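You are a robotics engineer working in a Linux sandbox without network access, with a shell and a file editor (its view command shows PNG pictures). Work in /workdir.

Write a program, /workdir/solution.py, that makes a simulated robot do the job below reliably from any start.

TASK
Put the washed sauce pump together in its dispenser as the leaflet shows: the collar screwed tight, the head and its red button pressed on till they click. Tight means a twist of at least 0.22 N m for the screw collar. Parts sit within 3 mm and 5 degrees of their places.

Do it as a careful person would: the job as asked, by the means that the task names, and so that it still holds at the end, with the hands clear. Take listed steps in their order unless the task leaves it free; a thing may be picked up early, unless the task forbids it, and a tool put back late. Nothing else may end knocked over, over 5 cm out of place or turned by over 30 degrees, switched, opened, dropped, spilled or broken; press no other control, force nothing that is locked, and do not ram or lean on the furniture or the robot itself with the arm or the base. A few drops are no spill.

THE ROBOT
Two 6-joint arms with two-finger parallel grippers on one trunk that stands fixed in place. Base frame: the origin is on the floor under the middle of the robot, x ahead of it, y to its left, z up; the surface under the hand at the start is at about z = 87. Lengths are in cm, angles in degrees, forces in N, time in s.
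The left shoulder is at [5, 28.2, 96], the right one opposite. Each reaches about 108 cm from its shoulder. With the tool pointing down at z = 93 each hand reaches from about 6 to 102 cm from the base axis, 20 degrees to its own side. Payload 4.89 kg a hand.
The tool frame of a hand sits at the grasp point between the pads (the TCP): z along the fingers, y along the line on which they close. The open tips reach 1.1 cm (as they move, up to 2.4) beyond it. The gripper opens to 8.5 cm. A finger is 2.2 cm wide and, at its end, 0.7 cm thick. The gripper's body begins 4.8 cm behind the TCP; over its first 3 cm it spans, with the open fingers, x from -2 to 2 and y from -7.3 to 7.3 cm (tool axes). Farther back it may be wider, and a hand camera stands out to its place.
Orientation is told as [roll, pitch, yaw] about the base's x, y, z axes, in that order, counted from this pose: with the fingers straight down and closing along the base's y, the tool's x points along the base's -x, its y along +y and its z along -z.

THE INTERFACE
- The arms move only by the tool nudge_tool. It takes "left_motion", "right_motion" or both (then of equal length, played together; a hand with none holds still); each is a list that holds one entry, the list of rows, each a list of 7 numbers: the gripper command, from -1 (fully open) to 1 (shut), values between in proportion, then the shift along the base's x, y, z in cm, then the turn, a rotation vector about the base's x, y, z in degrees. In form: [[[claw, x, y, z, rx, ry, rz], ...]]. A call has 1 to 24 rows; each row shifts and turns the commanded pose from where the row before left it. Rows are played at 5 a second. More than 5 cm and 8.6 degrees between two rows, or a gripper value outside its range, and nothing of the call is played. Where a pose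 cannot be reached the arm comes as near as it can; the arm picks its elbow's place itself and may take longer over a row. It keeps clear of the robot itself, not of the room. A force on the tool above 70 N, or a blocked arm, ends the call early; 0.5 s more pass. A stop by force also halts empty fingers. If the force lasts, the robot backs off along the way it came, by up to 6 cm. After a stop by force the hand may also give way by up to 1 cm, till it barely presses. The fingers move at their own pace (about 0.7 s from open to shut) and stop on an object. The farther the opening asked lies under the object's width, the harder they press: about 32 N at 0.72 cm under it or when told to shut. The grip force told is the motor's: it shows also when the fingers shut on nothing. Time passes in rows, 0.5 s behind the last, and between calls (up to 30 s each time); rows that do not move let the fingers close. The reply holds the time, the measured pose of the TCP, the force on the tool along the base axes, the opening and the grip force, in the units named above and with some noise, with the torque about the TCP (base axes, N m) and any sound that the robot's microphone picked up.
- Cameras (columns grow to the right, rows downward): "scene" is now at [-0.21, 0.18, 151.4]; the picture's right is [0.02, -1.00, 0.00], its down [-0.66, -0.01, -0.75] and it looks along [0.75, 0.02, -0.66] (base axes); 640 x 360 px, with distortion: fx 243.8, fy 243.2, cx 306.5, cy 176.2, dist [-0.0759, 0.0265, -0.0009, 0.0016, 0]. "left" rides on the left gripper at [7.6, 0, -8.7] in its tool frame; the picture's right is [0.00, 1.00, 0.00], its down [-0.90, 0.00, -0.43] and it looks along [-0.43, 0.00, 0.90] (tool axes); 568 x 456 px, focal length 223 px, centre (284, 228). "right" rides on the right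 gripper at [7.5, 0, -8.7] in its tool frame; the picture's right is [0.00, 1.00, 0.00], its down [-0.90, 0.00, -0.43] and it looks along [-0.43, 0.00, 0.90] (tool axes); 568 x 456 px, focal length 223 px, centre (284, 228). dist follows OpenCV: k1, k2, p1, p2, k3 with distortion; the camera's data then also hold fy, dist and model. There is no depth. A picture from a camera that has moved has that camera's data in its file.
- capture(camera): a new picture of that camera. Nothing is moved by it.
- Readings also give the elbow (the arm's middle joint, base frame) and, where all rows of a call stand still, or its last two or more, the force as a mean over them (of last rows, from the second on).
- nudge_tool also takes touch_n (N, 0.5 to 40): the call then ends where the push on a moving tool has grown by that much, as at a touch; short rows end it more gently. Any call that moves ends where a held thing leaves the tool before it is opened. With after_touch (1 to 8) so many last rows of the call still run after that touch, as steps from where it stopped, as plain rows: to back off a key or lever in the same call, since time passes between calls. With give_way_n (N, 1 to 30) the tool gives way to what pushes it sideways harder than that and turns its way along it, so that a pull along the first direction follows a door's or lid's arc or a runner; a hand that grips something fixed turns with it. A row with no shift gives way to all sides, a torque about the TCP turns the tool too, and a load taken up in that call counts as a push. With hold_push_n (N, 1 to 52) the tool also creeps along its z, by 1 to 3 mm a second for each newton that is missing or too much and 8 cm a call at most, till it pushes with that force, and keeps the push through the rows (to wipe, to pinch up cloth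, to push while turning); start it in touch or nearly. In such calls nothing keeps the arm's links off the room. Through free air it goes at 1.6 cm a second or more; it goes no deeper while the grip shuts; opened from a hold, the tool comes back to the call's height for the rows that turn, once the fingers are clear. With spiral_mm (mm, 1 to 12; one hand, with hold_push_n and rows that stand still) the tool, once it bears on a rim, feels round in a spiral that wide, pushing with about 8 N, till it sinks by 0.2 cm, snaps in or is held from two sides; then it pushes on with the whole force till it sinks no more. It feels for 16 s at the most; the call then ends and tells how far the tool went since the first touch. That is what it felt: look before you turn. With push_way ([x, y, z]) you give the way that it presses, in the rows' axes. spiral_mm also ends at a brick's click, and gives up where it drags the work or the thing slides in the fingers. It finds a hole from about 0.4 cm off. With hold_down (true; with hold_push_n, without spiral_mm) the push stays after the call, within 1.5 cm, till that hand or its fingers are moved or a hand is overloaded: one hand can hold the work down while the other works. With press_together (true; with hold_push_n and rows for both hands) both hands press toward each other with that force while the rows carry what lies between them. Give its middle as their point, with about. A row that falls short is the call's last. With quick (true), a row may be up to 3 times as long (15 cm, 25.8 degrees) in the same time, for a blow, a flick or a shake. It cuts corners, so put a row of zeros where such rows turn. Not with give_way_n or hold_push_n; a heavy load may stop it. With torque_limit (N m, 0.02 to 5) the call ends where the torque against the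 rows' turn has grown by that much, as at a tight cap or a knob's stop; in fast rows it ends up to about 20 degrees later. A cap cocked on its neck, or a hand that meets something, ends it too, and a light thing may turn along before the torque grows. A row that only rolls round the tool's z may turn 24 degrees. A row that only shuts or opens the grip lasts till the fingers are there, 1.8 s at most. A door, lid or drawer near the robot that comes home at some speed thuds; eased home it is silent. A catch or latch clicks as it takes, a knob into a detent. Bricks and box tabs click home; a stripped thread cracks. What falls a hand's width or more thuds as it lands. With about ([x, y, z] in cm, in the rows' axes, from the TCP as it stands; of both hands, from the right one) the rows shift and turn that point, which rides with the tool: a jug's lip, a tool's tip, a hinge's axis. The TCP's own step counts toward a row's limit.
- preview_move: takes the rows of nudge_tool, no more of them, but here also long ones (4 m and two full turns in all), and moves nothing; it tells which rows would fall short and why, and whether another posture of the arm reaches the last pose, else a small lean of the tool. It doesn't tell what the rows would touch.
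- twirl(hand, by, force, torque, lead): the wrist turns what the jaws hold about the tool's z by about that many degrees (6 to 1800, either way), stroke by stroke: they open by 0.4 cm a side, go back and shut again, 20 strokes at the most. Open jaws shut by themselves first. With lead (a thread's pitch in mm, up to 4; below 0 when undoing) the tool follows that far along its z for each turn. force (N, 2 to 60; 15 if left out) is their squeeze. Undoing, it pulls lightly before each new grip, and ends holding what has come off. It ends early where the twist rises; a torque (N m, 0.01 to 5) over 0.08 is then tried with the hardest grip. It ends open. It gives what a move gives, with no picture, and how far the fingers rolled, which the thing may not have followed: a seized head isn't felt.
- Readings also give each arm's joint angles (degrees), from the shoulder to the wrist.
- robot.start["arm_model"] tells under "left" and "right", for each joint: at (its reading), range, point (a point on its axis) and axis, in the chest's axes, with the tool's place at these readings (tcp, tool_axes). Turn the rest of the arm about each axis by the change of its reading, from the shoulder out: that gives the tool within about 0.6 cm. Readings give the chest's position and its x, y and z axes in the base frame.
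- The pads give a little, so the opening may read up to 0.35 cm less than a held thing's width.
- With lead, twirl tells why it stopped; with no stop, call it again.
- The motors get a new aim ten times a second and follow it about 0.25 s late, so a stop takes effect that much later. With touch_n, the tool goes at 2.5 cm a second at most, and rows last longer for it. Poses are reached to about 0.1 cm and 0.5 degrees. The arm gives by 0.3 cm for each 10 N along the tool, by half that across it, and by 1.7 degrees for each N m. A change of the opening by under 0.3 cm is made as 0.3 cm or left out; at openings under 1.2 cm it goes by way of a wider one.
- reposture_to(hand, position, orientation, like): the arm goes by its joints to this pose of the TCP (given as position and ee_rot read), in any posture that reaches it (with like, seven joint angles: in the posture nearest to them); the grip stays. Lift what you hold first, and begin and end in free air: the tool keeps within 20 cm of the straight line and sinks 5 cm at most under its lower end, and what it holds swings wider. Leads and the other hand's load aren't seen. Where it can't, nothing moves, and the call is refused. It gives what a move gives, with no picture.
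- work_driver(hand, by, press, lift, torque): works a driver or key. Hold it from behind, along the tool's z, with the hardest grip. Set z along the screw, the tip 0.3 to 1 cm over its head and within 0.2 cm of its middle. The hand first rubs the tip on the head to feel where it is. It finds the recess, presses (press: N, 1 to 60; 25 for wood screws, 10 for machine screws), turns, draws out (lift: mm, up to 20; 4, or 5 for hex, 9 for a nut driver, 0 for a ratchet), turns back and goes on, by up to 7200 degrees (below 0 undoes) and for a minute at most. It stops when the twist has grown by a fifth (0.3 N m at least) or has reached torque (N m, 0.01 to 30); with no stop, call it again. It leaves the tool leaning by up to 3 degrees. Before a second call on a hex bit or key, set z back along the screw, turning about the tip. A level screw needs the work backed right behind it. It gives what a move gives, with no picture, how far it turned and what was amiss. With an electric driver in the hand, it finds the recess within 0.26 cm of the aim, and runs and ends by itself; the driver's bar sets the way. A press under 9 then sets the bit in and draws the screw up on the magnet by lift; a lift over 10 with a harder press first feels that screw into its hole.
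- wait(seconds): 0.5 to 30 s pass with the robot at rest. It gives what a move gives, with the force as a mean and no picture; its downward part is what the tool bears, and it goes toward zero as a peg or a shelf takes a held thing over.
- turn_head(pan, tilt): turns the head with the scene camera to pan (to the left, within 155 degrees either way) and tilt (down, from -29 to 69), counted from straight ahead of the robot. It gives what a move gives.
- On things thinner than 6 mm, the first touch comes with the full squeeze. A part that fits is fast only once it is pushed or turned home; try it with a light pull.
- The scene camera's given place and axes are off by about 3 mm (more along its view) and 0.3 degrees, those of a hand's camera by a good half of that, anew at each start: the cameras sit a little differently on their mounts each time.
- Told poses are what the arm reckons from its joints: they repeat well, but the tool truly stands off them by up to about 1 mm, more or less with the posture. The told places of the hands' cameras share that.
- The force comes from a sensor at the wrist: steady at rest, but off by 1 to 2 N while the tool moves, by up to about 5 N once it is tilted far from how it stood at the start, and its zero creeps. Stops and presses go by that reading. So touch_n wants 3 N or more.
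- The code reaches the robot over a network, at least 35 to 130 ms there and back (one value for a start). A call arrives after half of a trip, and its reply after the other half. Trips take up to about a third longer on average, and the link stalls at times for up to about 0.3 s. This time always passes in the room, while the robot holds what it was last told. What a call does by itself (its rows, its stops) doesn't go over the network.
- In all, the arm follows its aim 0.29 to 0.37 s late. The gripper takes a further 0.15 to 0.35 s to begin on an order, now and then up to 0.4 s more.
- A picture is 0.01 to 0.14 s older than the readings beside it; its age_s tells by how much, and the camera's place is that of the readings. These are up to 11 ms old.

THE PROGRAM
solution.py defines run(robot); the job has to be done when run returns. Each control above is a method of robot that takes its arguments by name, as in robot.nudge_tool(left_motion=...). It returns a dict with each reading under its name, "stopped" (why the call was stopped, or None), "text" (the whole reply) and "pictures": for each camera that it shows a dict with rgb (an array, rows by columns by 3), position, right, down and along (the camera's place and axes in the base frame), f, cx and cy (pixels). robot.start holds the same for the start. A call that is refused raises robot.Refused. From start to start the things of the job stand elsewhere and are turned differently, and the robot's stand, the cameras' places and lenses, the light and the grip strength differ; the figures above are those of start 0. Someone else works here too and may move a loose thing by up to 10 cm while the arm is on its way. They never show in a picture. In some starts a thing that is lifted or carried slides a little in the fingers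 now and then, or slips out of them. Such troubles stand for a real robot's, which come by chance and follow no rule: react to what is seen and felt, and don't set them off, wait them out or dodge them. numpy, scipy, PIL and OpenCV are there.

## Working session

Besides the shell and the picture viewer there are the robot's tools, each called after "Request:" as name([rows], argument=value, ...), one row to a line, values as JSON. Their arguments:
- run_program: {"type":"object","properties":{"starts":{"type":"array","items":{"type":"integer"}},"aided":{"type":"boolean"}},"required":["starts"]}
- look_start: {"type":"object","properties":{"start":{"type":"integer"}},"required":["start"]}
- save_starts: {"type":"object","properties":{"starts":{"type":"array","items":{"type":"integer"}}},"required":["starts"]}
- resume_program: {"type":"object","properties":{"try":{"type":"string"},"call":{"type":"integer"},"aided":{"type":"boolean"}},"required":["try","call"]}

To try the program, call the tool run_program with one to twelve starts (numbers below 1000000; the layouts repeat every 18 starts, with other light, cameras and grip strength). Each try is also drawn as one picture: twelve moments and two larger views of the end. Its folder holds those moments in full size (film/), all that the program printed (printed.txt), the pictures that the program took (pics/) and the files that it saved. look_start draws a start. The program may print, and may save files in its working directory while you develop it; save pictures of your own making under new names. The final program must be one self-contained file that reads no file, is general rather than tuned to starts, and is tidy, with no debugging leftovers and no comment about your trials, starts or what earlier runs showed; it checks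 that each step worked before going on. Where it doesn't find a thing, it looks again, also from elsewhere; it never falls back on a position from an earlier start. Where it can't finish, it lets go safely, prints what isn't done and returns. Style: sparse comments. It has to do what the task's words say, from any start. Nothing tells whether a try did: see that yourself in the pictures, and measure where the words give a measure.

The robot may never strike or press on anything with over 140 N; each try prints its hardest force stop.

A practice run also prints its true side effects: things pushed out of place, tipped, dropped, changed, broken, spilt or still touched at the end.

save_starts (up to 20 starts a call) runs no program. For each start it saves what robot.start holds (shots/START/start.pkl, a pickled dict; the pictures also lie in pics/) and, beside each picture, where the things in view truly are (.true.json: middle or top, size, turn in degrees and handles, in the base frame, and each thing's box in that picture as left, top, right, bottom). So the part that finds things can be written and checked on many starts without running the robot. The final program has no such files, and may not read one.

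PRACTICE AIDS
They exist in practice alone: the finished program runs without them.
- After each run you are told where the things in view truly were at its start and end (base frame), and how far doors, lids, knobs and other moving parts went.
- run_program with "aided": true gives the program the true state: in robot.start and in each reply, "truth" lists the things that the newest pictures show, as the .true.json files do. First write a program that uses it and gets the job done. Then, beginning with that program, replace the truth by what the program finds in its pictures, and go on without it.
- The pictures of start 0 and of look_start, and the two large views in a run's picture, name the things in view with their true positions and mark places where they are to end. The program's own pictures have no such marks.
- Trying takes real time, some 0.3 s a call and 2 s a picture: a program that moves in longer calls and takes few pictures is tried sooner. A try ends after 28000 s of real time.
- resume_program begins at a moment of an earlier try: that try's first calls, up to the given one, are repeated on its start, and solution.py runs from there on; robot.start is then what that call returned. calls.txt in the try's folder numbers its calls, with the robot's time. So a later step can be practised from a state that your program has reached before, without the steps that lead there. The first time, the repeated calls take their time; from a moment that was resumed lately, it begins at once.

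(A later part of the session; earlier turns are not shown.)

```bash
cd /workdir/src; cat a_geometry.py b_parts.py c_vision.py
```

```text
"""Puts the sauce pump together in its dispenser. Lengths are in cm, angles in degrees, forces in N."""
import functools
import itertools
from dataclasses import dataclass

import cv2
import numpy as np
from scipy import ndimage
from scipy.spatial.transform import Rotation

X, Y, Z = np.eye(3)
DOWN = np.diag([-1.0, 1.0, -1.0])


class Trouble(Exception):
    """A step did not work out."""


# ---------------------------------------------------------------- geometry

def norm(v):
    return np.sqrt(np.sum(np.square(v), axis=-1))


def unit(v):
    return np.asarray(v) / np.maximum(norm(v), 1e-9)[..., None]


def dot(a, b):
    return np.sum(a * b, axis=-1)


def turn(axis, angle):
    return cv2.Rodrigues(np.asarray(axis, float) * np.radians(angle))[0]


def turn_vector(matrix):
    return Rotation.from_matrix(matrix).as_rotvec(degrees=True)


def angle_between(a, b):
    return np.degrees(np.arccos(np.clip(dot(a, b), -1, 1)))


def swing(a, b):
    """The shortest turn that takes direction a to b."""
    axis = np.cross(a, b)
    if norm(axis) < 1e-6:
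        axis = np.cross(a, X if abs(a[0]) < 0.9 else Y)
    return turn(unit(axis), angle_between(a, b))


def heading(angle):
    angle = np.radians(angle)
    return np.stack([np.cos(angle), np.sin(angle), 0 * angle], -1)


def bearing(v):
    return np.degrees(np.arctan2(v[..., 1], v[..., 0]))


def wrap(angle):
    return (angle + 180) % 360 - 180


def ramp(values, low, high):
    return np.clip((values - low) / (high - low), 0, 1)


class Pose:
    """A place and a turn, or a row of them."""

    def __init__(self, p=(0, 0, 0), R=np.eye(3)):
        rows = np.broadcast_shapes(np.shape(p)[:-1], np.shape(R)[:-2])
        self.p, self.R = np.broadcast_to(np.array(p, float), (*rows, 3)), np.broadcast_to(R, (*rows, 3, 3))
        self.x, self.y, self.z = self.R[..., 0], self.R[..., 1], self.R[..., 2]

    @staticmethod
    def row(poses):
        return Pose([pose.p for pose in poses], np.array([pose.R for pose in poses]))

    def __getitem__(self, index):
        return Pose(self.p[index], self.R[index])

    def __matmul__(self, other):
        if isinstance(other, Pose):
            return Pose(self.p + (self.R @ other.p[..., None])[..., 0], self.R @ other.R)
        return np.asarray(other) @ self.R.swapaxes(-1, -2) + (self.p if self.p.ndim == 1 else self.p[:, None])

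    def inverse(self):
        return Pose(-self.p @ self.R, self.R.T)

    def local(self, points):
        return (points - self.p) @ self.R

    def shifted(self, by):
        return Pose(self.p + by, self.R)

    def backed(self, by):
        return self.shifted(-by * self.z)

    def turned(self, R, about):
        return Pose(about + R @ (self.p - about), R @ self.R)

    @property
    def tilt(self):
        return angle_between(self.z, Z)


def lookup(image, x, y):
    """Bilinear samples of an image; beyond its border, the border's values."""
    count = x.size
    maps = np.zeros((2, -(-max(count, 1) // 256) * 256), np.float32)
    maps[0, :count], maps[1, :count] = x.ravel(), y.ravel()
    values = cv2.remap(image, maps[0].reshape(-1, 256), maps[1].reshape(-1, 256), cv2.INTER_LINEAR,
                       borderMode=cv2.BORDER_REPLICATE)
    return values.reshape(-1, *image.shape[2:])[:count].reshape(x.shape + image.shape[2:])


class Lathe:
    """A solid of revolution about z, from its outline of (radius, height) corners, counter-clockwise.

    Its edge samples are rows of: point, normals of the two faces that meet there, and the tangent of a
    crease (zero on a smooth surface)."""
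    CELL, MARGIN = 0.05, 5.0

    def __init__(self, outline, colour=None):
        self.colour = colour
        corners = np.array(outline, float)
        sides = np.roll(corners, -1, 0) - corners
        normals = unit(sides[:, ::-1] * [1, -1])
        real = corners[:, 0] + np.roll(corners[:, 0], -1) > 0
        self.low = corners[:, 1].min() - self.MARGIN
        r, z = np.meshgrid(np.arange(0, corners[:, 0].max() + self.MARGIN, self.CELL),
                           np.arange(self.low, corners[:, 1].max() + self.MARGIN, self.CELL))
        grid = np.dstack([r + 1e-6, z + 1e-6])
        distance, inside, samples = np.full(r.shape, np.inf), np.zeros(r.shape, bool), []
        for i in np.flatnonzero(real):
            corner, side, normal, before = corners[i], sides[i], normals[i], normals[i - 1]
            offset = grid - corner
            share = np.clip(offset @ side / (side @ side), 0, 1)
            distance = np.minimum(distance, norm(offset - share[..., None] * side))
            if side[1]:
                share = offset[..., 1] / side[1]
                inside ^= (share >= 0) & (share < 1) & (offset[..., 0] < share * side[0])
            if corner[0] > 0:
                count = int(np.clip(24 * corner[0], 20, 72))
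                samples.append(self.circle(corner, before, normal, count, 0, normal @ before < 0.9))
            if abs(normal[0]) > 0.2:
                count = int(np.ceil(norm(side) / 0.3))
                samples += [self.circle(corner + side * (k + 0.5) / count, normal, normal, 40, 4.5, False)
                            for k in range(count)]
        self.field = np.where(inside, -distance, distance).astype(np.float32)
        self.samples = np.concatenate(samples)

    @staticmethod
    def circle(corner, first, second, count, spread, crease):
        def spun(rz, angles):
            return np.stack([rz[0] * np.cos(angles), rz[0] * np.sin(angles), np.full(count, rz[1])], -1)
        angles, spread = np.arange(count) * 2 * np.pi / count, np.radians(spread)
        return np.stack([spun(corner, angles), spun(first, angles - spread), spun(second, angles + spread),
                         spun((float(crease), 0), angles + np.pi / 2)], 1)

    def distance(self, points):
        r, z = np.hypot(points[..., 0], points[..., 1]) / self.CELL, (points[..., 2] - self.low) / self.CELL
        rows, columns = self.field.shape
        beyond = np.maximum(np.maximum(r - columns, z - rows), np.maximum(-z, 0))
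        return lookup(self.field, r, z) + self.CELL * beyond


class Block:
    """A box between two corners, with edge samples round its top and bottom."""

    def __init__(self, low, high, colour=None, bevel=(0, 0, 0)):
        self.colour = colour
        self.middle, self.half = np.add(low, high) / 2, np.subtract(high, low) / 2
        self.samples = np.array([
            [self.middle + (out + face + along * share) * (self.half - bevel), face, out, along]
            for face in (Z, -Z) for out, along in ((X, Y), (-X, Y), (Y, X), (-Y, X))
            for share in np.linspace(-0.96, 0.96, int(2 * along @ self.half))])

    def distance(self, points):
        over = np.abs(points - self.middle) - self.half
        return norm(np.maximum(over, 0)) + np.minimum(over.max(-1), 0)


class Shape:
    """Solids, each at its pose in the shape's frame."""

    def __init__(self, *pieces):
        self.pieces = [piece if isinstance(piece, tuple) else (piece, Pose()) for piece in pieces]
        self.samples = np.concatenate([solid.samples @ pose.R.T + np.outer([1, 0, 0, 0], pose.p)
                                       for solid, pose in self.pieces])
        self.colours = np.concatenate([[solid.colour or ''] * len(solid.samples) for solid, _ in self.pieces])
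        points = self.samples[:, 0]
        self.height = points[:, 2].max()
        self.middle = (points.min(0) + points.max(0)) / 2
        self.radius = norm(points - self.middle).max()
        self.skin = points[np.unique(np.round(points / 0.7), axis=0, return_index=True)[1]]

    def distance(self, points):
        return np.min([solid.distance(pose.local(points)) for solid, pose in self.pieces], 0)

    def joined(self, other, at):
        return Shape(*self.pieces, *[(solid, at @ pose) for solid, pose in other.pieces])


@dataclass
class Thing:
    shape: Shape
    pose: Pose

    @property
    def middle(self):
        return self.pose @ self.shape.middle

    @property
    def top(self):
        return (self.pose @ self.shape.skin)[:, 2].max()

    def distance(self, points):
        return self.shape.distance(self.pose.local(points))


def clearance(things, points, radii=0.0):
    """How far each of some balls stays off the things and the counter."""
    gaps = points[..., 2] - COUNTER
    for thing in things:
        near = norm(points - thing.middle) - radii < thing.shape.radius + 3
        if near.any():
            gaps[near] = np.minimum(gaps[near], thing.distance(points[near]))
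    return gaps - radii


# ---------------------------------------------------------------- the things of the job

COUNTER = 87.0
BOARD_TOP = COUNTER + 0.8


def tube(inner, outer, low, high, colour=None):
    return Lathe([(inner, low), (outer, low), (outer, high), (inner, high)], colour)


def rod(start, end, radius, colour):
    way = np.subtract(end, start)
    return tube(0, radius, 0, norm(way), colour), Pose(start, swing(Z, unit(way)))


def arc(radius, height, middle, first, last, count):
    angles = np.radians(np.linspace(first, last, count))
    return list(zip(np.round(radius * np.cos(angles), 6), middle + height * np.sin(angles)))


DISPENSER = Shape(Lathe([(0, 0), (5.8, 0), (5.8, 0.6), (5.3, 0.9), (5.3, 8.8), (4.9, 9.5), (2.25, 9.9), (2.2, 11.2), (1.74, 11.2),
                         (1.74, 9.0), (4.9, 8.6), (4.9, 0.5), (0, 0.5)]))
LABEL_SPAN = 87
SHAPES = {
    'gasket': Shape(Lathe([(1.45, 0), (1.65, 0), (1.65, 0.4), (2.2, 0.4), (2.2, 0.8), (1.45, 0.8)], 'green')),
    'barrel': Shape(Lathe([(0, 0), (1.2, 0), (1.4, 0.3), (1.4, 8.4), (2.22, 8.4), (2.22, 8.8), (1.65, 8.8), (1.65, 9.8),
                           (1.25, 9.8), (1.08, 9.4), (1.08, 0.5), (0, 0.5)], 'white')),
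    'ball': Shape(Lathe(arc(0.8, 0.8, 0.8, -90, 90, 13), 'steel')),
    'spring': Shape(tube(0, 1.05, 0, 4.5, 'steel')),
    'plunger': Shape(tube(0, 1.05, 0, 1.3, 'blue'), Lathe([(0, 1.3), (0.6, 1.3), (0.6, 9.2), (0.45, 9.4), (0, 9.4)])),
    'bush': Shape(Lathe([(0.65, 0), (1.0, 0), (1.0, 0.8), (1.6, 0.8), (1.6, 1.8), (0.65, 1.8)], 'orange')),
    'collar': Shape(Lathe([(2.35, 0), (2.75, 0), (2.75, 4.5), (0.74, 4.5), (0.74, 4.1), (2.35, 4.1)], 'black')),
    'ring': Shape(tube(0.67, 1.25, 0, 1.2, 'yellow')),
    'head': Shape(Lathe([(0.65, 0), (1.7, 0), (1.7, 2.42), (0.5, 2.42), (0.5, 3.1), (0, 3.1), (0, 1.25), (0.65, 1.25)], 'white'),
                  rod((1.5, 0, 1.75), (5.9, 0, 1.75), 0.48, 'white'), rod((5.9, 0, 1.8), (6.5, 0, 0.45), 0.5, 'white')),
    'button': Shape(Lathe([(0.55, 0), (1.48, 0), (1.5, 1.1), (1.1, 1.25), (0.6, 1.36), (0, 1.4), (0, 0.7), (0.55, 0.7)], 'red')),
}
BOARD = Shape(Block((-9, -29, -0.8), (15, 29, 0), 'teal', bevel=(0.03, 0.03, 0.15)))
SOCKETS = [Shape((tube(inner, outer, 0, height), Pose([x, y, 0]))) for x, y, inner, outer, height in (
    (9, 16, 1.45, 1.85, 2.4), (9, 24, 1.1, 1.52, 1.2), (0.5, 24, 0.5, 0.92, 0.8), (0.5, 16, 1.7, 2.1, 0.85),
    (9, -14, 1.15, 1.55, 1.6), (0.5, -11, 1.12, 1.52, 0.9), (9, -20.5, 0, 0.45, 1.2))]
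SHEET = Shape((Block((0, -21, -0.1), (30, 21, 0)), Pose(R=turn(Y, -62))))
LEAFLET = Shape((Block((0, -21, -9), (30, 21, 0)), Pose(R=turn(Y, -62))))
# Bottles, shelves and plates, from the board.
KEEP_OUT = [Shape((Block((-5.6, -3, -1), (5.6, 3, 26.4)), Pose([24, -35, 0], turn(Z, -30)))),
            Shape(Block((25, -22, -1), (34, -12, 5))), Shape(Block((33, -32, -1), (42, -22, 24))),
            Shape(Block((12, -80, 58.5), (50, -23, 70))), Shape(Block((18.5, -23, 59.5), (50, 80, 70))),
            Shape(Block((19.5, 29, 29), (50, 70, 43))), Shape(Block((-12, 47, -1), (40, 75, 6)))]


# ---------------------------------------------------------------- seeing

RAY_STEPS = np.concatenate([np.geomspace(0.12, 1.7, 14), np.arange(2, 7, 0.3), np.geomspace(7, 17, 8)])
HUES = {'red': (358, 14, 0.5), 'orange': (29, 10, 0.47), 'yellow': (48, 9, 0.43), 'green': (135, 25, 0.5),
        'teal': (196, 12, 0.3), 'blue': (218, 14, 0.55)}


def morph(image, *steps):
    """An image after some operations, each with the size of its round kernel."""
    for operation, size in steps:
        image = cv2.morphologyEx(image, operation, cv2.getStructuringElement(cv2.MORPH_ELLIPSE, (size, size)))
    return image


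class View:
    """A picture from a hand's camera."""

    def __init__(self, picture, hand):
        self.hand, self.tool, self.width = hand, hand.pose, hand.width
        self.told = Pose(picture['position'], np.array([picture['right'], picture['down'], picture['along']]).T)
        self.focal, self.centre = picture['f'], np.array([picture['cx'], picture['cy']]) - 0.5
        image = cv2.GaussianBlur(picture['rgb'].astype(np.float32) / 255, (0, 0), 0.6)
        pixels = image[::4, ::4].reshape(-1, 3)
        high = pixels.max(1)
        grey = pixels[(high > 0.25) & (high < 0.95) & (pixels.min(1) > 0.75 * high)]
        cast = np.median(grey / grey.mean(1, keepdims=True), 0) if len(grey) > 200 else np.ones(3)
        self.image = (image / cast).astype(np.float32)
        self.free = self.beside_gripper()
        self.masks = {}

    @property
    def camera(self):
        return self.told @ self.hand.mount

    def project(self, points):
        local = self.camera.local(points)
        return self.centre + self.focal * local[..., :2] / np.maximum(local[..., 2:], 0.5)

    def beside_gripper(self):
        free = np.zeros(self.image.shape[:2], np.uint8)
        free[2:370, 2:-2] = 1
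        balls = gripper_balls(self.width)
        for side in (-1, 1):
            own = balls[side * balls[:, 1] > 0]
            for group in (own[own[:, 3] == 0], own[own[:, 3] > 0]):
                points = group[:, None, :3] + (group[:, None, 3:] + 0.12) * np.concatenate([np.eye(3), -np.eye(3)])
                pixels = self.project(self.tool @ points.reshape(-1, 3))
                cv2.fillConvexPoly(free, cv2.convexHull(np.round(pixels).astype(np.int32)), 0)
        return free.astype(np.float32)

    def sample(self, image, pixels):
        return lookup(image, pixels[..., 0], pixels[..., 1])

    def sees(self, points, things=(), anywhere=False):
        """Whether points are in sight; with anywhere, only the things count and not the gripper or the picture's frame."""
        local = self.tool.local(points)
        gripped = (np.abs(local[..., 1]) < self.width / 2 + 0.05) & (norm(local) < 6) & (local[..., 2] > -3)
        seen = anywhere | gripped | (self.sample(self.free, self.project(points)) > 0.99)
        rays = unit(self.camera.p - points)
        for thing in things:
            offset = thing.middle - points
            near = seen & (norm(offset - np.maximum(dot(offset, rays), 0)[..., None] * rays) < thing.shape.radius)
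            if near.any():
                seen[near] = thing.distance(points[near][:, None] + rays[near][:, None] * RAY_STEPS[:, None]).min(1) > -0.03
        return seen

    def mask(self, colour):
        """How much each pixel looks like a colour, from 0 to 1."""
        if colour not in self.masks:
            hue, chroma, value = cv2.split(cv2.cvtColor(self.image, cv2.COLOR_RGB2HSV))
            if colour in HUES:
                middle, span, least = HUES[colour]
                mask = (ramp(np.abs(wrap(hue - middle)), span + 4, span - 2) * ramp(chroma, least - 0.15, least + 0.05)
                        * ramp(value, 0.06, 0.14))
            elif colour == 'white':
                mask = ramp(chroma, 0.3, 0.15) * ramp(value, 0.2, 0.4)
            elif colour == 'black':
                mask = ramp(chroma * value, 0.09, 0.05) * ramp(value, 0.44, 0.28)
            else:
                mask = self.steel()
            self.masks[colour] = mask.astype(np.float32)
        return self.masks[colour]

    def median(self, size, shrink=1):
        small = (np.clip(self.image[::shrink, ::shrink], 0, 1) * 255).astype(np.uint8)
        return cv2.resize(cv2.medianBlur(small, size), self.image.shape[1::-1]).astype(np.float32) / 255

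    def steel(self):
        """Bare steel is grey and glints finely, or is a grey island in the board's blue."""
        smooth = cv2.GaussianBlur(self.image, (0, 0), 0.7)
        blue = (smooth[..., 2] - smooth[..., 0]) / (smooth.max(2) + 0.03)
        local = self.median(9).mean(2)
        glints = ramp(np.abs(self.image.mean(2) - local) / (local + 0.25), 0.035, 0.09) * ramp(np.abs(blue), 0.36, 0.22)
        speckle = np.sqrt(np.abs(cv2.cornerMinEigenVal(self.image.mean(2), 5))) / (local + 0.25)
        glints *= ramp(speckle, 0.012, 0.03)
        around = cv2.resize(morph(blue[::2, ::2], (cv2.MORPH_OPEN, 3), (cv2.MORPH_CLOSE, 27)), blue.shape[::-1])
        island = ramp(np.minimum(around, 0.4) - np.abs(blue), 0.06, 0.2)
        mask = morph(np.maximum(glints, island), (cv2.MORPH_CLOSE, 7), (cv2.MORPH_OPEN, 5))
        return cv2.GaussianBlur(mask, (0, 0), 1)

    def distinct(self):
        """How much each pixel stands out from what is round it, and whether it lies between sharp edges, as glare does not."""
        fine, wide = (cv2.GaussianBlur(self.image.mean(2), (0, 0), blur) for blur in (0.8, 2.5))
        edges = ramp(np.abs(fine - wide) / (wide + 0.3), 0.012, 0.03)[::2, ::2]
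        outlined = cv2.resize(morph(edges, (cv2.MORPH_CLOSE, 19), (cv2.MORPH_OPEN, 5)), fine.shape[::-1])
        return ramp(norm(self.image - self.median(33, 3)), 0.05, 0.16), outlined

    def evidence(self, colour):
        """Where a small thing of this colour may be."""
        if colour not in ('white', 'black'):
            return self.mask(colour)
        stands_out, outlined = self.distinct
        return self.mask(colour) * (stands_out if colour == 'black' else outlined * (0.6 + 0.4 * stands_out))

    def beside(self, things):
        """The pixels that show neither the gripper nor these things."""
        free = self.free.copy()
        for thing in things:
            for solid, pose in thing.shape.pieces:
                points = thing.pose @ pose @ solid.samples[:, 0]
                points = points[self.camera.local(points)[:, 2] > 2]
                if len(points):
                    hull = cv2.convexHull(np.round(self.project(points)).astype(np.int32))
                    cv2.polylines(cv2.fillConvexPoly(free, hull, 0), [hull], True, 0, 4)
        return free


class Edges:
    """The edges that a thing shows in a view: points and outward normals in its own frame."""

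    def __init__(self, thing, view, others=(), most=400, anywhere=False):
        shape = thing.shape
        points, first, second, tangents = shape.samples.transpose(1, 0, 2)
        rays = thing.pose.local(view.camera.p) - points
        facing, crease = dot(first, rays) > 0, tangents.any(1)
        rim = facing != (dot(second, rays) > 0)
        chosen = np.flatnonzero(rim | (crease & facing))
        chosen = chosen[::1 + len(chosen) // most]
        outward = unit(first + second)[chosen]
        seen = view.sees(thing.pose @ (points[chosen] + 0.03 * outward), [thing, *others], anywhere)
        chosen, outward = chosen[seen], outward[seen]
        rays = unit(rays[chosen])
        normals = np.where(crease[chosen, None], np.cross(tangents[chosen], rays), outward - rays * dot(outward, rays)[:, None])
        self.points, self.colours = points[chosen], shape.colours[chosen]
        self.normals = unit(normals * np.sign(dot(normals, outward))[:, None])
        behind = (self.points + 0.12 * self.normals)[:, None] - rays[:, None] * RAY_STEPS[:31, None]
        self.outer = rim[chosen] & (shape.distance(behind) > 0).all(1)
        self.view, self.image = view, view.image
        if 'steel' in shape.colours:
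            self.image = 0.2 * view.mask('steel')[..., None]
            self.points, self.colours, self.normals, self.outer = (
                values[self.outer] for values in (self.points, self.colours, self.normals, self.outer))

    def placed(self, pose):
        """The points, their pixels, the edges' normals in the picture and how a shift moves the edges, in pixels."""
        points, camera = pose @ self.points, self.view.camera
        pixels = self.view.project(points)
        normals = self.normals @ pose.R.T
        flat = (normals @ camera.R)[:, :2]
        gain = self.view.focal / np.maximum(norm(flat) * ((points - camera.p) @ camera.z), 0.1)
        return points, pixels, unit(flat), normals * gain[:, None]

    def strength(self, pixels, normals, offsets):
        """The contrast across the edges at offsets from them, and how well the colours there suit."""
        view, across = self.view, normals[:, None]
        along = across[..., ::-1] * [1, -1]
        at = pixels[..., None, :] + offsets[:, None] * across
        corners = [view.sample(self.image, at + 0.7 * (a * across + b * along)) for a in (1, -1) for b in (1, -1)]
        step = norm(corners[0] + corners[1] - corners[2] - corners[3]) / 2
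        skew = norm(corners[0] - corners[1] + corners[2] - corners[3]) / 2
        suits = np.clip(1.2 - skew / (step + 0.005), 0, 1)
        for colour in set(self.colours) - {''}:
            own = self.colours == colour
            inside, outside = (view.sample(view.mask(colour), (at + side * across)[..., own, :, :]) for side in (-1.5, 2.5))
            outer = self.outer[own, None]
            shut_out = np.where(outer, 1 - outside * (0.4 if colour in ('white', 'black') else 1), np.maximum(outside, 0.3))
            suits[..., own, :] *= 0.05 + 0.95 * inside * shut_out
        return step, suits

    def measure(self, pose, scale):
        """How far the picture's edges lie from the model's, with weights."""
        points, pixels, normals, gains = self.placed(pose)
        offsets = np.arange(-np.ceil(4 * scale) - 2, np.ceil(4 * scale) + 3) * 0.5
        step, suits = self.strength(pixels, normals, offsets)
        before, middle, after = step[:, :-2], step[:, 1:-1], step[:, 2:]
        peak = (middle >= before) & (middle > after)
        found = offsets[1:-1] + 0.25 * (before - after) / np.minimum(before - 2 * middle + after, -1e-6) * peak
        worth = peak * suits[:, 1:-1] * ramp(middle, 0.008, 0.06) * middle ** 0.2 * np.exp(-0.5 * (found / scale) ** 2)
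        best = np.arange(len(points)), worth.argmax(1)
        return points, gains, found[best], worth[best] * np.where(self.outer, 1, 0.6)


FREE = (1, 1, 1, 20, 20, 20)
UPRIGHT = (1, 1, 0.003, 0.01, 0.01, 20)
LEVEL = (1, 1, 0.003, 0.01, 0.01, 0.01)


def refine(things, spreads, views, others=(), scales=(3, 2, 1.4, 1, 0.8, 0.8), hands=(), axes=np.eye(3)):
    """Fits the things' poses, and the given hands' camera mounts, to the edges in the views.

    A spread tells how far a pose may be off: three lengths and three angles, along the axes."""
    spread = np.concatenate([*spreads, *[(0.2, 0.2, 0.2, 0.25, 0.25, 0.25)] * len(hands)])
    state = np.concatenate([np.zeros(6 * len(things)), *[(*hand.mount.p, *turn_vector(hand.mount.R)) for hand in hands]])

    def slopes_of(points, gains, centre, frame):
        return np.hstack([gains @ frame, np.radians(np.cross(points - centre, gains) @ frame)])
    for index, scale in enumerate(scales):
        if index % 2 == 0:
            edges = [(k, Edges(thing, view, [*others, *things[:k], *things[k + 1:]]))
                     for k, thing in enumerate(things) for view in views]
        system, pull = np.diag(spread ** -2.0), -state / spread ** 2
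        for k, edge in edges:
            if len(edge.points) < 5:
                continue
            points, gains, misses, weights = edge.measure(things[k].pose, scale)
            slopes = np.zeros((len(points), len(state)))
            slopes[:, 6 * k:6 * k + 6] = slopes_of(points, gains, things[k].middle, axes)
            if edge.view.hand in hands:
                camera, column = edge.view.camera, 6 * (len(things) + hands.index(edge.view.hand))
                slopes[:, column:column + 6] = -slopes_of(points, gains, camera.p, camera.R)
            weighted = slopes.T * weights * 4
            # Blur may swell or shrink a whole outline a little, which must not be taken for distance.
            swell = weighted @ edge.outer / (4 * weights @ edge.outer + 0.3 ** -2)
            weighted -= np.outer(swell, 4 * weights * edge.outer)
            system += weighted @ slopes
            pull += weighted @ misses
        change = np.linalg.solve(system, pull)
        state += change
        for thing, step in zip(things, change.reshape(-1, 6)):
            thing.pose = thing.pose.turned(turn(axes @ step[3:], 1), thing.middle).shifted(axes @ step[:3])
        for hand, total in zip(hands, state.reshape(-1, 6)[len(things):]):
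            hand.mount = Pose(total[:3], turn(total[3:], 1))


def match(thing, views, others=(), scale=1.0):
    """How well the views show the thing's edges where they should be, from 0 to 1."""
    total, count = 0.0, 15.0
    for view in views:
        edge = Edges(thing, view, others)
        if len(edge.points):
            total += np.minimum(1.5 * edge.measure(thing.pose, scale)[3], np.where(edge.outer, 1, 0.6)).sum()
            count += np.where(edge.outer, 1, 0.6).sum()
    return total / count


def sweep(thing, views, reach, step, yaws=(0,), others=()):
    """The level shift and turn, on a grid, at which a thing's outline shows best, and how well."""
    grid = step * np.arange(-round(reach / step), round(reach / step) + 1)
    shifts = np.array([(x, y, 0) for x in grid for y in grid])
    scores = np.zeros((len(yaws), len(shifts)))
    for view in views:
        edge = Edges(thing, view, others, most=150, anywhere=True)
        for (score, yaw), colour in itertools.product(zip(scores, yaws), set(edge.colours[edge.outer])):
            own, pose = edge.outer & (edge.colours == colour), thing.pose.turned(turn(Z, yaw), thing.middle)
            points, normals = pose @ edge.points[own], edge.normals[own] @ pose.R.T
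            inner, outer = (view.project(points + shifts[:, None] + side * step * normals) for side in (-0.7, 0.7))
            inside, outside = (view.sample(view.evidence(colour), pixels) if colour else 1 for pixels in (inner, outer))
            contrast = inside - outside
            if colour in ('', 'white'):
                contrast = inside * ramp(norm(view.sample(view.image, inner) - view.sample(view.image, outer)), 0, 0.15)
            score += (contrast * view.sample(view.free, inner) * view.sample(view.free, outer)).sum(1) / edge.outer.sum()
    yaw, shift = np.unravel_index(scores.argmax(), scores.shape)
    return thing.pose.turned(turn(Z, yaws[yaw]), thing.middle).shifted(shifts[shift]), scores.max() / len(views)


def filled(thing, views):
    """How well a steel thing's outline is filled in the views; it mirrors what is round it, so its edges may not show."""
    return sweep(thing, views, 0, 0.5)[1] if 'steel' in thing.shape.colours else 0.0


def vote(colour, size, points, views, others):
    """Of a grid of points 0.25 cm apart, those where the views agree on a spot of this colour and radius."""
    total, seen = np.zeros((2, *points.shape[:2]), np.float32)
    for view in views:
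        pixels, free = view.project(points), view.beside(others)
        total += view.sample(view.evidence(colour) * free, pixels)
        seen += view.sample(free, pixels)
    share = (total / (seen + 1)) ** 2
    spots = cv2.GaussianBlur(share, (0, 0), 2 * size) - 0.7 * cv2.GaussianBlur(share, (0, 0), 6 * size)
    peaks = (spots == ndimage.maximum_filter(spots, 9)) & (spots > 0.02)
    return list(zip(points[peaks], spots[peaks]))
```

```bash
cd /workdir/src; cat d_motion.py e_scene.py
```

```text
# ---------------------------------------------------------------- moving

OPEN = 8.5
CRUISE = COUNTER + 12.5
STILL = (0,) * 6


def tip_reach(width):
    """How far the finger tips stand beyond the TCP."""
    return np.sqrt(5.75 ** 2 - (width / 2 - 0.55) ** 2) - 3.3


@functools.cache
def gripper_balls(width):
    """Rows of x, y, z, radius in the tool's frame that cover the gripper."""
    half, tip = width / 2, tip_reach(width)
    pivot, knuckle = np.array([half + 2.55, tip - 5.1]), np.array([5.55 + 0.08 * width, -6.35 - 0.28 * width])
    finger = [(x, half + out, tip - back, 0) for x in (-1.1, 0, 1.1)
              for back, thick in ((0, 0.7), (0.7, 1.25), (1.6, 1.3), (2.6, 1.3), (3.6, 1.3)) for out in (0, thick)]
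    for x in (-1, 1):
        finger += [(0.6 * x, half + 1.6, tip - 4.1, 0.8), (1.1 * x, *pivot, 0.95),
                   (1.3 * x, *(pivot + (1.3, -7.7)) / 2, 0.8)]
        finger += [(0.6 * x, *(pivot + share * (knuckle - pivot)), 0.9) for share in (0.35, 0.7, 1)]
    body = [(0, 0, -10.3, 3.8), (0, 0, -14, 4.3), (0, 0, -18, 4.3), (0, 0, -24.2, 6.3), (7.7, 0, -9.2, 1.9), (5.5, 0, -11.5, 1.7)]
    body += [(-4.5, y, z, 1.3) for y in (-0.8, 0.8) for z in (-9.1, -11.2)]
    return np.concatenate([finger, np.multiply(finger, [1, -1, 1, 1]), body])


class Hand:
    UPPER_ARM, FOREARM, OFFSET, WRIST, TOOL = 42.5, 39.2, 13.3, 10.0, 24.2

    def __init__(self, robot, side):
        self.robot, self.side = robot, side
        self.sign = 1 if side == 'left' else -1
        self.base = np.add(robot.start['chest position'], robot.start['arm_model'][side]['point'][0])
        self.mount = Pose()
        self.opening = OPEN
        self.load = None
        self.clicks = 0
        self.read(robot.start)

    def read(self, reply):
        def reading(name):
            return np.array(reply[f'{self.side}_{name}'], float)
        self.pose = Pose(reading('position'), Rotation.from_euler('xyz', reading('ee_rot'), degrees=True).as_matrix() @ DOWN)
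        self.force, self.torque = reading('contact_force'), reading('torque')
        self.width, self.squeeze = float(reading('gripper_width')), float(reading('gripper_force'))
        self.reply = reply
        self.clicks += any(line.startswith('heard') and ('snap' in line or 'click' in line) for line in reply['text'].splitlines())

    @property
    def holding(self):
        return self.width > self.opening + 0.15

    @property
    def carried(self):
        return Thing(self.load.shape, self.pose @ self.load.pose)

    def wrist(self, position, axis):
        """For a TCP and tool axis: the arm's sideways axis, the tool's x at zero roll and the forearm's end."""
        centre = position - self.TOOL * axis
        way = centre - self.base
        across = heading(90 + bearing(way) + self.sign * np.degrees(np.arcsin(np.minimum(1, self.OFFSET / norm(way[..., :2])))))
        link = unit(np.cross(axis, across))
        return across, -link, centre - self.WRIST * link + self.sign * self.OFFSET * across

    def roll(self, pose):
        zero = self.wrist(pose.p, pose.z)[1]
        return np.degrees(np.arctan2(dot(np.cross(pose.x, zero), pose.z), dot(pose.x, zero)))

    def rolled(self, position, axis, roll):
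        x = turn(axis, -roll) @ self.wrist(position, axis)[1]
        return Pose(position, np.array([x, np.cross(axis, x), axis]).T)

    def slack(self, pose):
        """How far inside the arm's reach a pose is; below zero, it is not to be had."""
        across, _, end = self.wrist(pose.p, pose.z)
        span = norm(end - self.base)
        return np.min([80.0 - span, span - 22, (170 - abs(self.roll(pose))) / 2, 100 * (0.88 - abs(dot(pose.z, across)))], 0)

    def room(self, poses, things, width):
        """How far the fingers, and the rest of the gripper and the arm, stay off the things at a row of poses."""
        across, _, end = self.wrist(poses.p, poses.z)
        span, way = np.minimum(norm(end - self.base), 81)[:, None], unit(end - self.base)
        along = (span ** 2 + self.UPPER_ARM ** 2 - self.FOREARM ** 2) / (2 * span)
        elbow = self.base + along * way + np.sqrt(np.maximum(self.UPPER_ARM ** 2 - along ** 2, 0)) * np.cross(way, across)
        arm = ([end - self.sign * across * out for out in (6, self.OFFSET)]
               + [end + share * (elbow - end) for share in (0, 0.2, 0.4, 0.6)])
        balls = gripper_balls(round(width, 2))
        radii = np.concatenate([balls[:, 3], [5.5] * len(arm)])
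        gaps = clearance(things, np.concatenate([poses @ balls[:, :3], np.stack(arm, 1)], 1), radii)
        return gaps[:, radii == 0].min(1), gaps[:, radii > 0].min(1)

    def gaps(self, poses, things):
        """The least room that the arm and its load have at a row of poses."""
        room = np.minimum(*self.room(poses, things, self.opening))
        if self.load:
            room = np.minimum(room, clearance(things, poses @ (self.load.pose @ self.load.shape.skin)).min(1))
        return room

    def between(self, start, end, step, swivel):
        """Poses from start to end; the wrist rolls the way round that its joint allows."""
        first, last = self.roll(start), self.roll(end)
        axis, lean = unit(np.cross(start.z, end.z)), angle_between(start.z, end.z)
        count = int(max(1, np.ceil(norm(end.p - start.p) / step), np.ceil(np.hypot(lean, last - first) / swivel)))
        while True:
            poses = [self.rolled(start.p + s * (end.p - start.p), turn(axis, s * lean) @ start.z, first + s * (last - first))
                     for s in np.arange(1, count + 1) / count]
            if max(norm(turn_vector(b.R @ a.R.T)) for a, b in zip([start] + poses, poses)) < 8.3 or count > 100:
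                return poses
            count += 1 + count // 4

    def route(self, goal, things):
        """A clear way to the goal: straight if it is near, else over all that may stand on the counter."""
        start = self.pose
        ends = Pose.row([start, goal])
        lowest = (ends @ (self.load.pose @ self.load.shape.skin) if self.load else ends @ [2.4 * Z])[..., 2].min(1)
        floors = ends.p[:, 2] + np.maximum(0, CRUISE - lowest)
        options = [[]] if norm((goal.p - start.p)[:2]) < 7 or lowest.min() >= CRUISE else []
        for rise, draw in itertools.product((0, 3, 6, 10, 15, 21), (0, 6, 12, 20)):
            over = [Pose([*pose.p[:2], floors.max() + rise], pose.R) for pose in (start, goal)]
            near = [pose.shifted(-draw * unit((pose.p - self.base) * [1, 1, 0])) for pose in over]
            options += [near, [over[0], near[1]], [near[0], over[1]]] if draw else [over]
            if not rise:
                options.append([Pose([*pose.p[:2], floor], pose.R) for pose, floor in zip(near, floors)])
        options.sort(key=lambda vias: norm(np.diff(Pose.row([start, *vias, goal]).p, axis=0)).sum())
        needed = self.gaps(ends, things) - 0.1
        # The room asked for grows with the distance from the way's ends, at last only after a narrow stretch.
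        for (margin, narrow), vias in itertools.product(((2.0, 0), (0.8, 0), (0.8, 7)), options):
            stops = [start, *vias, goal]
            if self.slack(Pose.row(stops[1:])).min() < -0.5:
                continue
            legs = [(a, b) for a, b in zip(stops, stops[1:]) if norm(b.p - a.p) > 0.01 or b is goal]
            poses = Pose.row([pose for a, b in legs for pose in self.between(a, b, 1.2, 5)])
            away = np.maximum(norm(poses.p[:, None] - ends.p) - narrow, 0)
            wanted = (np.minimum(needed, 0.1 if narrow else margin) + 0.12 * margin * away).min(1)
            if (self.slack(poses).min() > min(-0.5, self.slack(start) - 0.1)
                    and np.all(self.gaps(poses, things) >= np.minimum(wanted, margin))):
                pace = (1.6, 5) if self.load or narrow else (3.5, 7)
                return [pose for a, b in legs for pose in self.between(a, b, *pace) + [b]]
        raise Trouble('there is no clear way for the arm')

    def play(self, rows, **options):
        """Plays rows of shift and turn, and tells why they were stopped, if they were."""
        claw = float(np.clip(1 - 2 * self.opening / OPEN, -1, 1))
        rows = [[claw, *map(float, row)] for row in rows]
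        for first in range(0, len(rows), 24):
            self.read(self.robot.nudge_tool(**{f'{self.side}_motion': [rows[first:first + 24]]}, **options))
            if self.load and not self.holding:
                raise Trouble('it slipped out of the fingers')
            if self.reply['stopped']:
                break
        return self.reply['stopped']

    def follow(self, poses, rest=0, **options):
        rows = [[*(b.p - a.p), *turn_vector(b.R @ a.R.T)] for a, b in zip([self.pose] + poses, poses)]
        return self.play(rows + [STILL] * rest, **options)

    def slide(self, goal, speed=5.0, **options):
        """Goes straight to a pose, at a speed in cm a second."""
        return self.follow(self.between(self.pose, goal, speed / 5, 4.0), **options)

    def grip(self, opening):
        self.opening = float(np.clip(opening, 0, OPEN))
        return self.play([STILL] * 3)


# ---------------------------------------------------------------- knowing where things are

# For the search: a part's colour, the radius of its spot and the heights of that spot over what it lies on.
SPOTS = {'gasket': ('green', 3.2, [0.9]), 'bush': ('orange', 1.5, [1.2]), 'ring': ('yellow', 1.2, [0.8]),
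         'button': ('red', 1.4, [0.8]), 'plunger': ('blue', 1.0, [1.1]), 'collar': ('black', 2.5, [3.2]),
         'barrel': ('white', 1.6, [1.8, 8.6]), 'head': ('white', 1.6, [1.5]), 'spring': ('steel', 1.1, [1.2, 3.6]),
         'ball': ('steel', 0.8, [0.8])}
TWO_ENDED = ('ring', 'spring')


def enough(name):
    """The match above which a part counts as seen."""
    return {'ball': 0.15, 'spring': 0.2}.get(name, 0.33)


def attitudes(name):
    """The ways in which a part may stand or lie, roughly: for each, its turns about the vertical."""
    rolls = {'ball': (0,), 'ring': (0, 40, 90), 'spring': (0, 90), 'barrel': (0, 180, 85), 'plunger': (0, 93),
             'head': (0, 30, -30, 90, -90, 160, -160)}.get(name, (0, 180, 45, 90, 135))
    return [[turn(Z, yaw) @ turn(X, roll) for yaw in range(0, 360 if roll % 180 or name == 'head' else 1, 30)] for roll in rolls]


def find_spout(head, views, others):
    """Turns the head about its own axis to where the views show its spout."""
    body, spout = Thing(Shape(head.shape.pieces[0]), head.pose), Shape(*head.shape.pieces[1:])
    if match(body, views, others) > 0.2:
        head.pose = max((head.pose @ Pose(R=turn(Z, angle)) for angle in range(0, 360, 6)),
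                        key=lambda pose: match(Thing(spout, pose), views[:3], [body, *others], scale=3))
        refine([head], [FREE], views, others)


class Scene:
    def __init__(self):
        self.board = Thing(BOARD, Pose([62, 0, BOARD_TOP]))
        self.dispenser = Thing(DISPENSER, self.board.pose)
        self.sheet = Thing(SHEET, Pose())
        self.loose, self.fitted = {}, {}
        self.clues = {}  # where a missing part was last
        self.misses = []  # where the fingers shut on nothing

    def things(self, *but):
        fixed = [Thing(shape, self.board.pose) for shape in SOCKETS + KEEP_OUT] + [Thing(LEAFLET, self.sheet.pose)]
        return fixed + [thing for thing in (self.board, self.dispenser, *self.fitted.values(), *self.loose.values())
                        if all(thing is not other for other in but)]

    def screens(self, *but):
        """The things that may hide others."""
        return [thing for thing in self.things(*but) if thing.shape not in KEEP_OUT]

    def pump(self):
        return [self.dispenser, *self.fitted.values()]

    def ground(self, points):
        """The height of what lies under some points."""
        on_board = self.board.distance(points * [1, 1, 0] + (BOARD_TOP - 0.4) * Z) < 0
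        on_dispenser = norm((points - self.dispenser.pose.p)[..., :2]) < 5.0
        return np.where(on_dispenser, BOARD_TOP + 9.7, np.where(on_board, BOARD_TOP, COUNTER))

    def rested(self, shape, pose):
        points = pose @ shape.skin
        return pose.shifted(Z * (self.ground(points) - points[:, 2]).max())

    def free_spot(self, name):
        """A place on the counter, in front of the board, to set a part down at."""
        spots = self.board.pose @ [(-17, aside, COUNTER - BOARD_TOP) for aside in (0, 10, -10, 20, -20)]
        others = [part for other, part in self.loose.items() if other != name]
        return max(spots, key=lambda spot: min([8.0] + [norm((spot - part.middle)[:2]) for part in others]))

    def find_board(self, views):
        self.board.pose = sweep(self.board, views, 24, 1.2, np.arange(-20, 21, 4))[0]
        refine([self.board], [UPRIGHT], views, scales=(6, 4, 3, 2, 1.4, 1))
        self.dispenser.pose = self.board.pose
        self.sheet.pose = self.board.pose @ Pose([20, 10, COUNTER - BOARD_TOP])
        return match(self.board, views) > 0.2

    def find_fixtures(self, views):
        self.sheet.pose = sweep(self.sheet, views, 5, 0.5, np.arange(-10, 11, 2))[0]
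        refine([self.sheet], [UPRIGHT], views, scales=(3, 2, 1.4, 1))
        self.track_dispenser(views)

    def track_dispenser(self, views):
        """Refits the dispenser to the views; what is fitted to it goes along."""
        def fitted_from(pose):
            stack = [Thing(part.shape, part.pose.shifted(pose.p - self.dispenser.pose.p)) for part in self.fitted.values()]
            found = Thing(DISPENSER, pose)
            refine([found], [LEVEL], views, stack)
            return found.pose, match(found, views, stack)
        pose, score = fitted_from(self.dispenser.pose)
        if score < 0.35:
            pose, score = max((pose, score), fitted_from(sweep(self.dispenser, views, 12, 0.4)[0]), key=lambda fit: fit[1])
        if score < 0.25:
            raise Trouble('the dispenser is not to be seen')
        for part in self.fitted.values():
            part.pose = part.pose.shifted(pose.p - self.dispenser.pose.p)
        self.dispenser.pose = pose

    def bore_holds(self, name, view):
        """From above, the empty bore ends in black; the ball is lighter and has a dark ring round it, which the spring hides."""
        grid = np.arange(-0.3, 0.31, 0.06)
        centres = self.fitted['barrel'].pose @ [0, 0, 9.8] + [(x, y, -8.6) for x in grid for y in grid]
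        middle, ring, beyond, wall = (view.sample(view.image.mean(2), view.project(centres[:, None] + radius * heading(np.arange(0, 360, 10))))
                                      for radius in (0.35, 1.0, 1.25, 1.6))
        if name == 'ball':
            return np.median(middle) > 0.18 * np.median(wall)
        return np.percentile(beyond / (ring + 1e-3), 25, axis=1).max() < 2.15

    def label_bearing(self, views):
        """Which way the dispenser's red label faces; if that is square to the board, the board's edges tell it more finely."""
        angles = np.arange(0, 360, 0.5)
        outward = heading(angles)[:, None]
        points = self.dispenser.pose.p + 5.3 * outward + np.arange(1.5, 8, 0.1)[:, None] * Z
        total, weights = np.zeros((2, *points.shape[:2]))
        for view in views:
            weight = ramp(dot(unit((view.camera.p - points) * [1, 1, 0]), outward), 0.4, 1) ** 2
            weight *= view.sample(view.beside(self.loose.values()), view.project(points))
            total, weights = total + weight * view.sample(view.mask('red'), view.project(points)), weights + weight
        red = ndimage.uniform_filter1d(total / (weights + 1e-3), 8, axis=1).max(1)
        stretches, count = ndimage.label(ndimage.grey_closing(red, 30) > 0.4)
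        if count:
            label = angles[stretches == 1 + np.bincount(stretches)[1:].argmax()]
            if abs(np.ptp(label) - LABEL_SPAN) < 8:
                square = bearing(-self.board.pose.x)
                return square if abs(wrap(label.mean() - square)) < 2 else label.mean()
        return None

    def calibrate(self, views, hands):
        """Fits the cameras' mounts to the things that stand flat at a known height."""
        flat = [part for name, part in self.loose.items() if SPOTS[name][0] != 'steel' and name != 'button' and part.pose.tilt < 0.5
                and abs(self.rested(part.shape, part.pose).p[2] - part.pose.p[2]) < 0.02]
        others = self.screens(self.board, self.dispenser, *flat)
        refine([self.dispenser, self.board, *flat], [LEVEL] + [UPRIGHT] * (1 + len(flat)), views, others, hands=hands)

    def fit(self, name, pose, views):
        """A part fitted to the views from a guess, and how well it matches them."""
        part, others = Thing(SHAPES[name], pose), self.screens(self.loose.get(name))
        others = [thing for thing in others if thing.distance(part.middle[None])[0] < 12]
        refine([part], [FREE], views, others)
        if name == 'head':
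            find_spout(part, views, others)
        if name == 'ball' or (name in TWO_ENDED and part.pose.tilt > 90):
            part.pose = part.pose.turned(part.pose.R.T if name == 'ball' else turn(part.pose.x, 180), part.middle)
        score = match(part, views, others)
        if min(part.pose.tilt, 180 - part.pose.tilt) < (12 if name == 'spring' else 4.5):
            level = Thing(part.shape, part.pose.turned(swing(part.pose.z, np.sign(part.pose.z[2]) * Z), part.middle))
            rested = self.rested(part.shape, level.pose)
            resting = abs(rested.p[2] - level.pose.p[2]) < (0.45 if name in ('spring', 'ball') else 0.22)
            level.pose = rested if resting else level.pose
            refine([level], [UPRIGHT if resting else (1, 1, 1, 0.01, 0.01, 20)], views, others, (1.4, 1, 0.8))
            part, score = level, max(score, match(level, views, others))
        if SPOTS[name][0] == 'steel' and clearance(others, part.middle[None])[0] < 0.45:
            return part, 0.0
        afloat = abs(clearance(others, part.pose @ part.shape.skin).min())
        return part, score * (1 - 0.6 * ramp(afloat, 0.25, 1.0))

    def track(self, name, views):
        """Refits a loose part, either way up, to close views; it is forgotten if they do not show it."""
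        part = self.loose[name]
        fits = [self.fit(name, part.pose, views)]
        if name in ('gasket', 'bush', 'collar', 'head', 'button'):
            fits.append(self.fit(name, part.pose.turned(turn(part.pose.x, 180), part.middle), views))
        found, score = max(fits, key=lambda fit: fit[1] + 0.02 * fit[0].pose.z[2])
        if score < enough(name) * (0.5 if filled(found, views) > 0.6 else 1):
            self.lose(name, part.middle)
            return False
        self.loose[name] = found
        return True

    def lose(self, name, near):
        self.loose.pop(name, None)
        self.clues[name] = near

    def spots(self, name, views, around, reach):
        """Places that look like a part, each with its strength, the strongest first."""
        colour, size, heights = SPOTS[name]
        points = around + np.dstack(np.meshgrid(*[np.arange(-span, span, 0.25) for span in reach], [0.0]))
        known = [Thing(LEAFLET, self.sheet.pose)]
        if colour not in HUES:
            known += [self.dispenser, *self.fitted.values(), *(part for other, part in self.loose.items() if other != name)]
        found = []
        for height in heights:
            points[..., 2] = self.ground(points) + height
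            found += vote(colour, size, points, views, known)
        barred = [thing for thing in self.things() if thing.shape in (LEAFLET, *KEEP_OUT)]
        return [(spot, strength) for spot, strength in sorted(found, key=lambda found: -found[1])[:30]
                if clearance(barred, spot[None])[0] > 0][:8]

    def search(self, name, views, around, reach=(25.5, 46)):
        """Looks for a part within a reach, ahead and aside, round a point."""
        shape, others = SHAPES[name], self.screens(self.loose.get(name))
        anchor = 1.2 * Z if name in ('head', 'plunger') else shape.middle
        yaws = (-10, 0, 10) if shape.radius > 4 else (0,)
        best, most, spots = None, enough(name), self.spots(name, views, around, reach)
        for spot, strength in spots:
            if most > 0.55 or (most > 0.35 and strength < 0.6 * spots[0][1]):
                break
            near = sorted([view for view in views if view.sees(spot[None] + Z, others)[0]],
                          key=lambda view: norm(view.camera.p - spot))[:6]
            if len(near) < 2:
                continue
            guesses = [max((sweep(Thing(shape, self.rested(shape, Pose(spot - R @ anchor, R))), near[:4],
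                                  min(1.8, 0.5 * shape.radius), 0.3, yaws) for R in turns), key=lambda guess: guess[1])
                       for turns in attitudes(name)]
            for pose, outline in guesses:
                if outline < 0.7 * max(guess[1] for guess in guesses) and pose is not guesses[0][0]:
                    continue
                part, score = self.fit(name, pose, near)
                score *= 1 - 0.1 * ramp(part.pose.tilt, 0, 180)
                if score > most and sum(norm(part.middle - miss) < 1 for miss in self.misses) < 2:
                    best, most = part, score
        if best:
            self.loose[name] = best
            self.clues.pop(name, None)
        return best is not None
```

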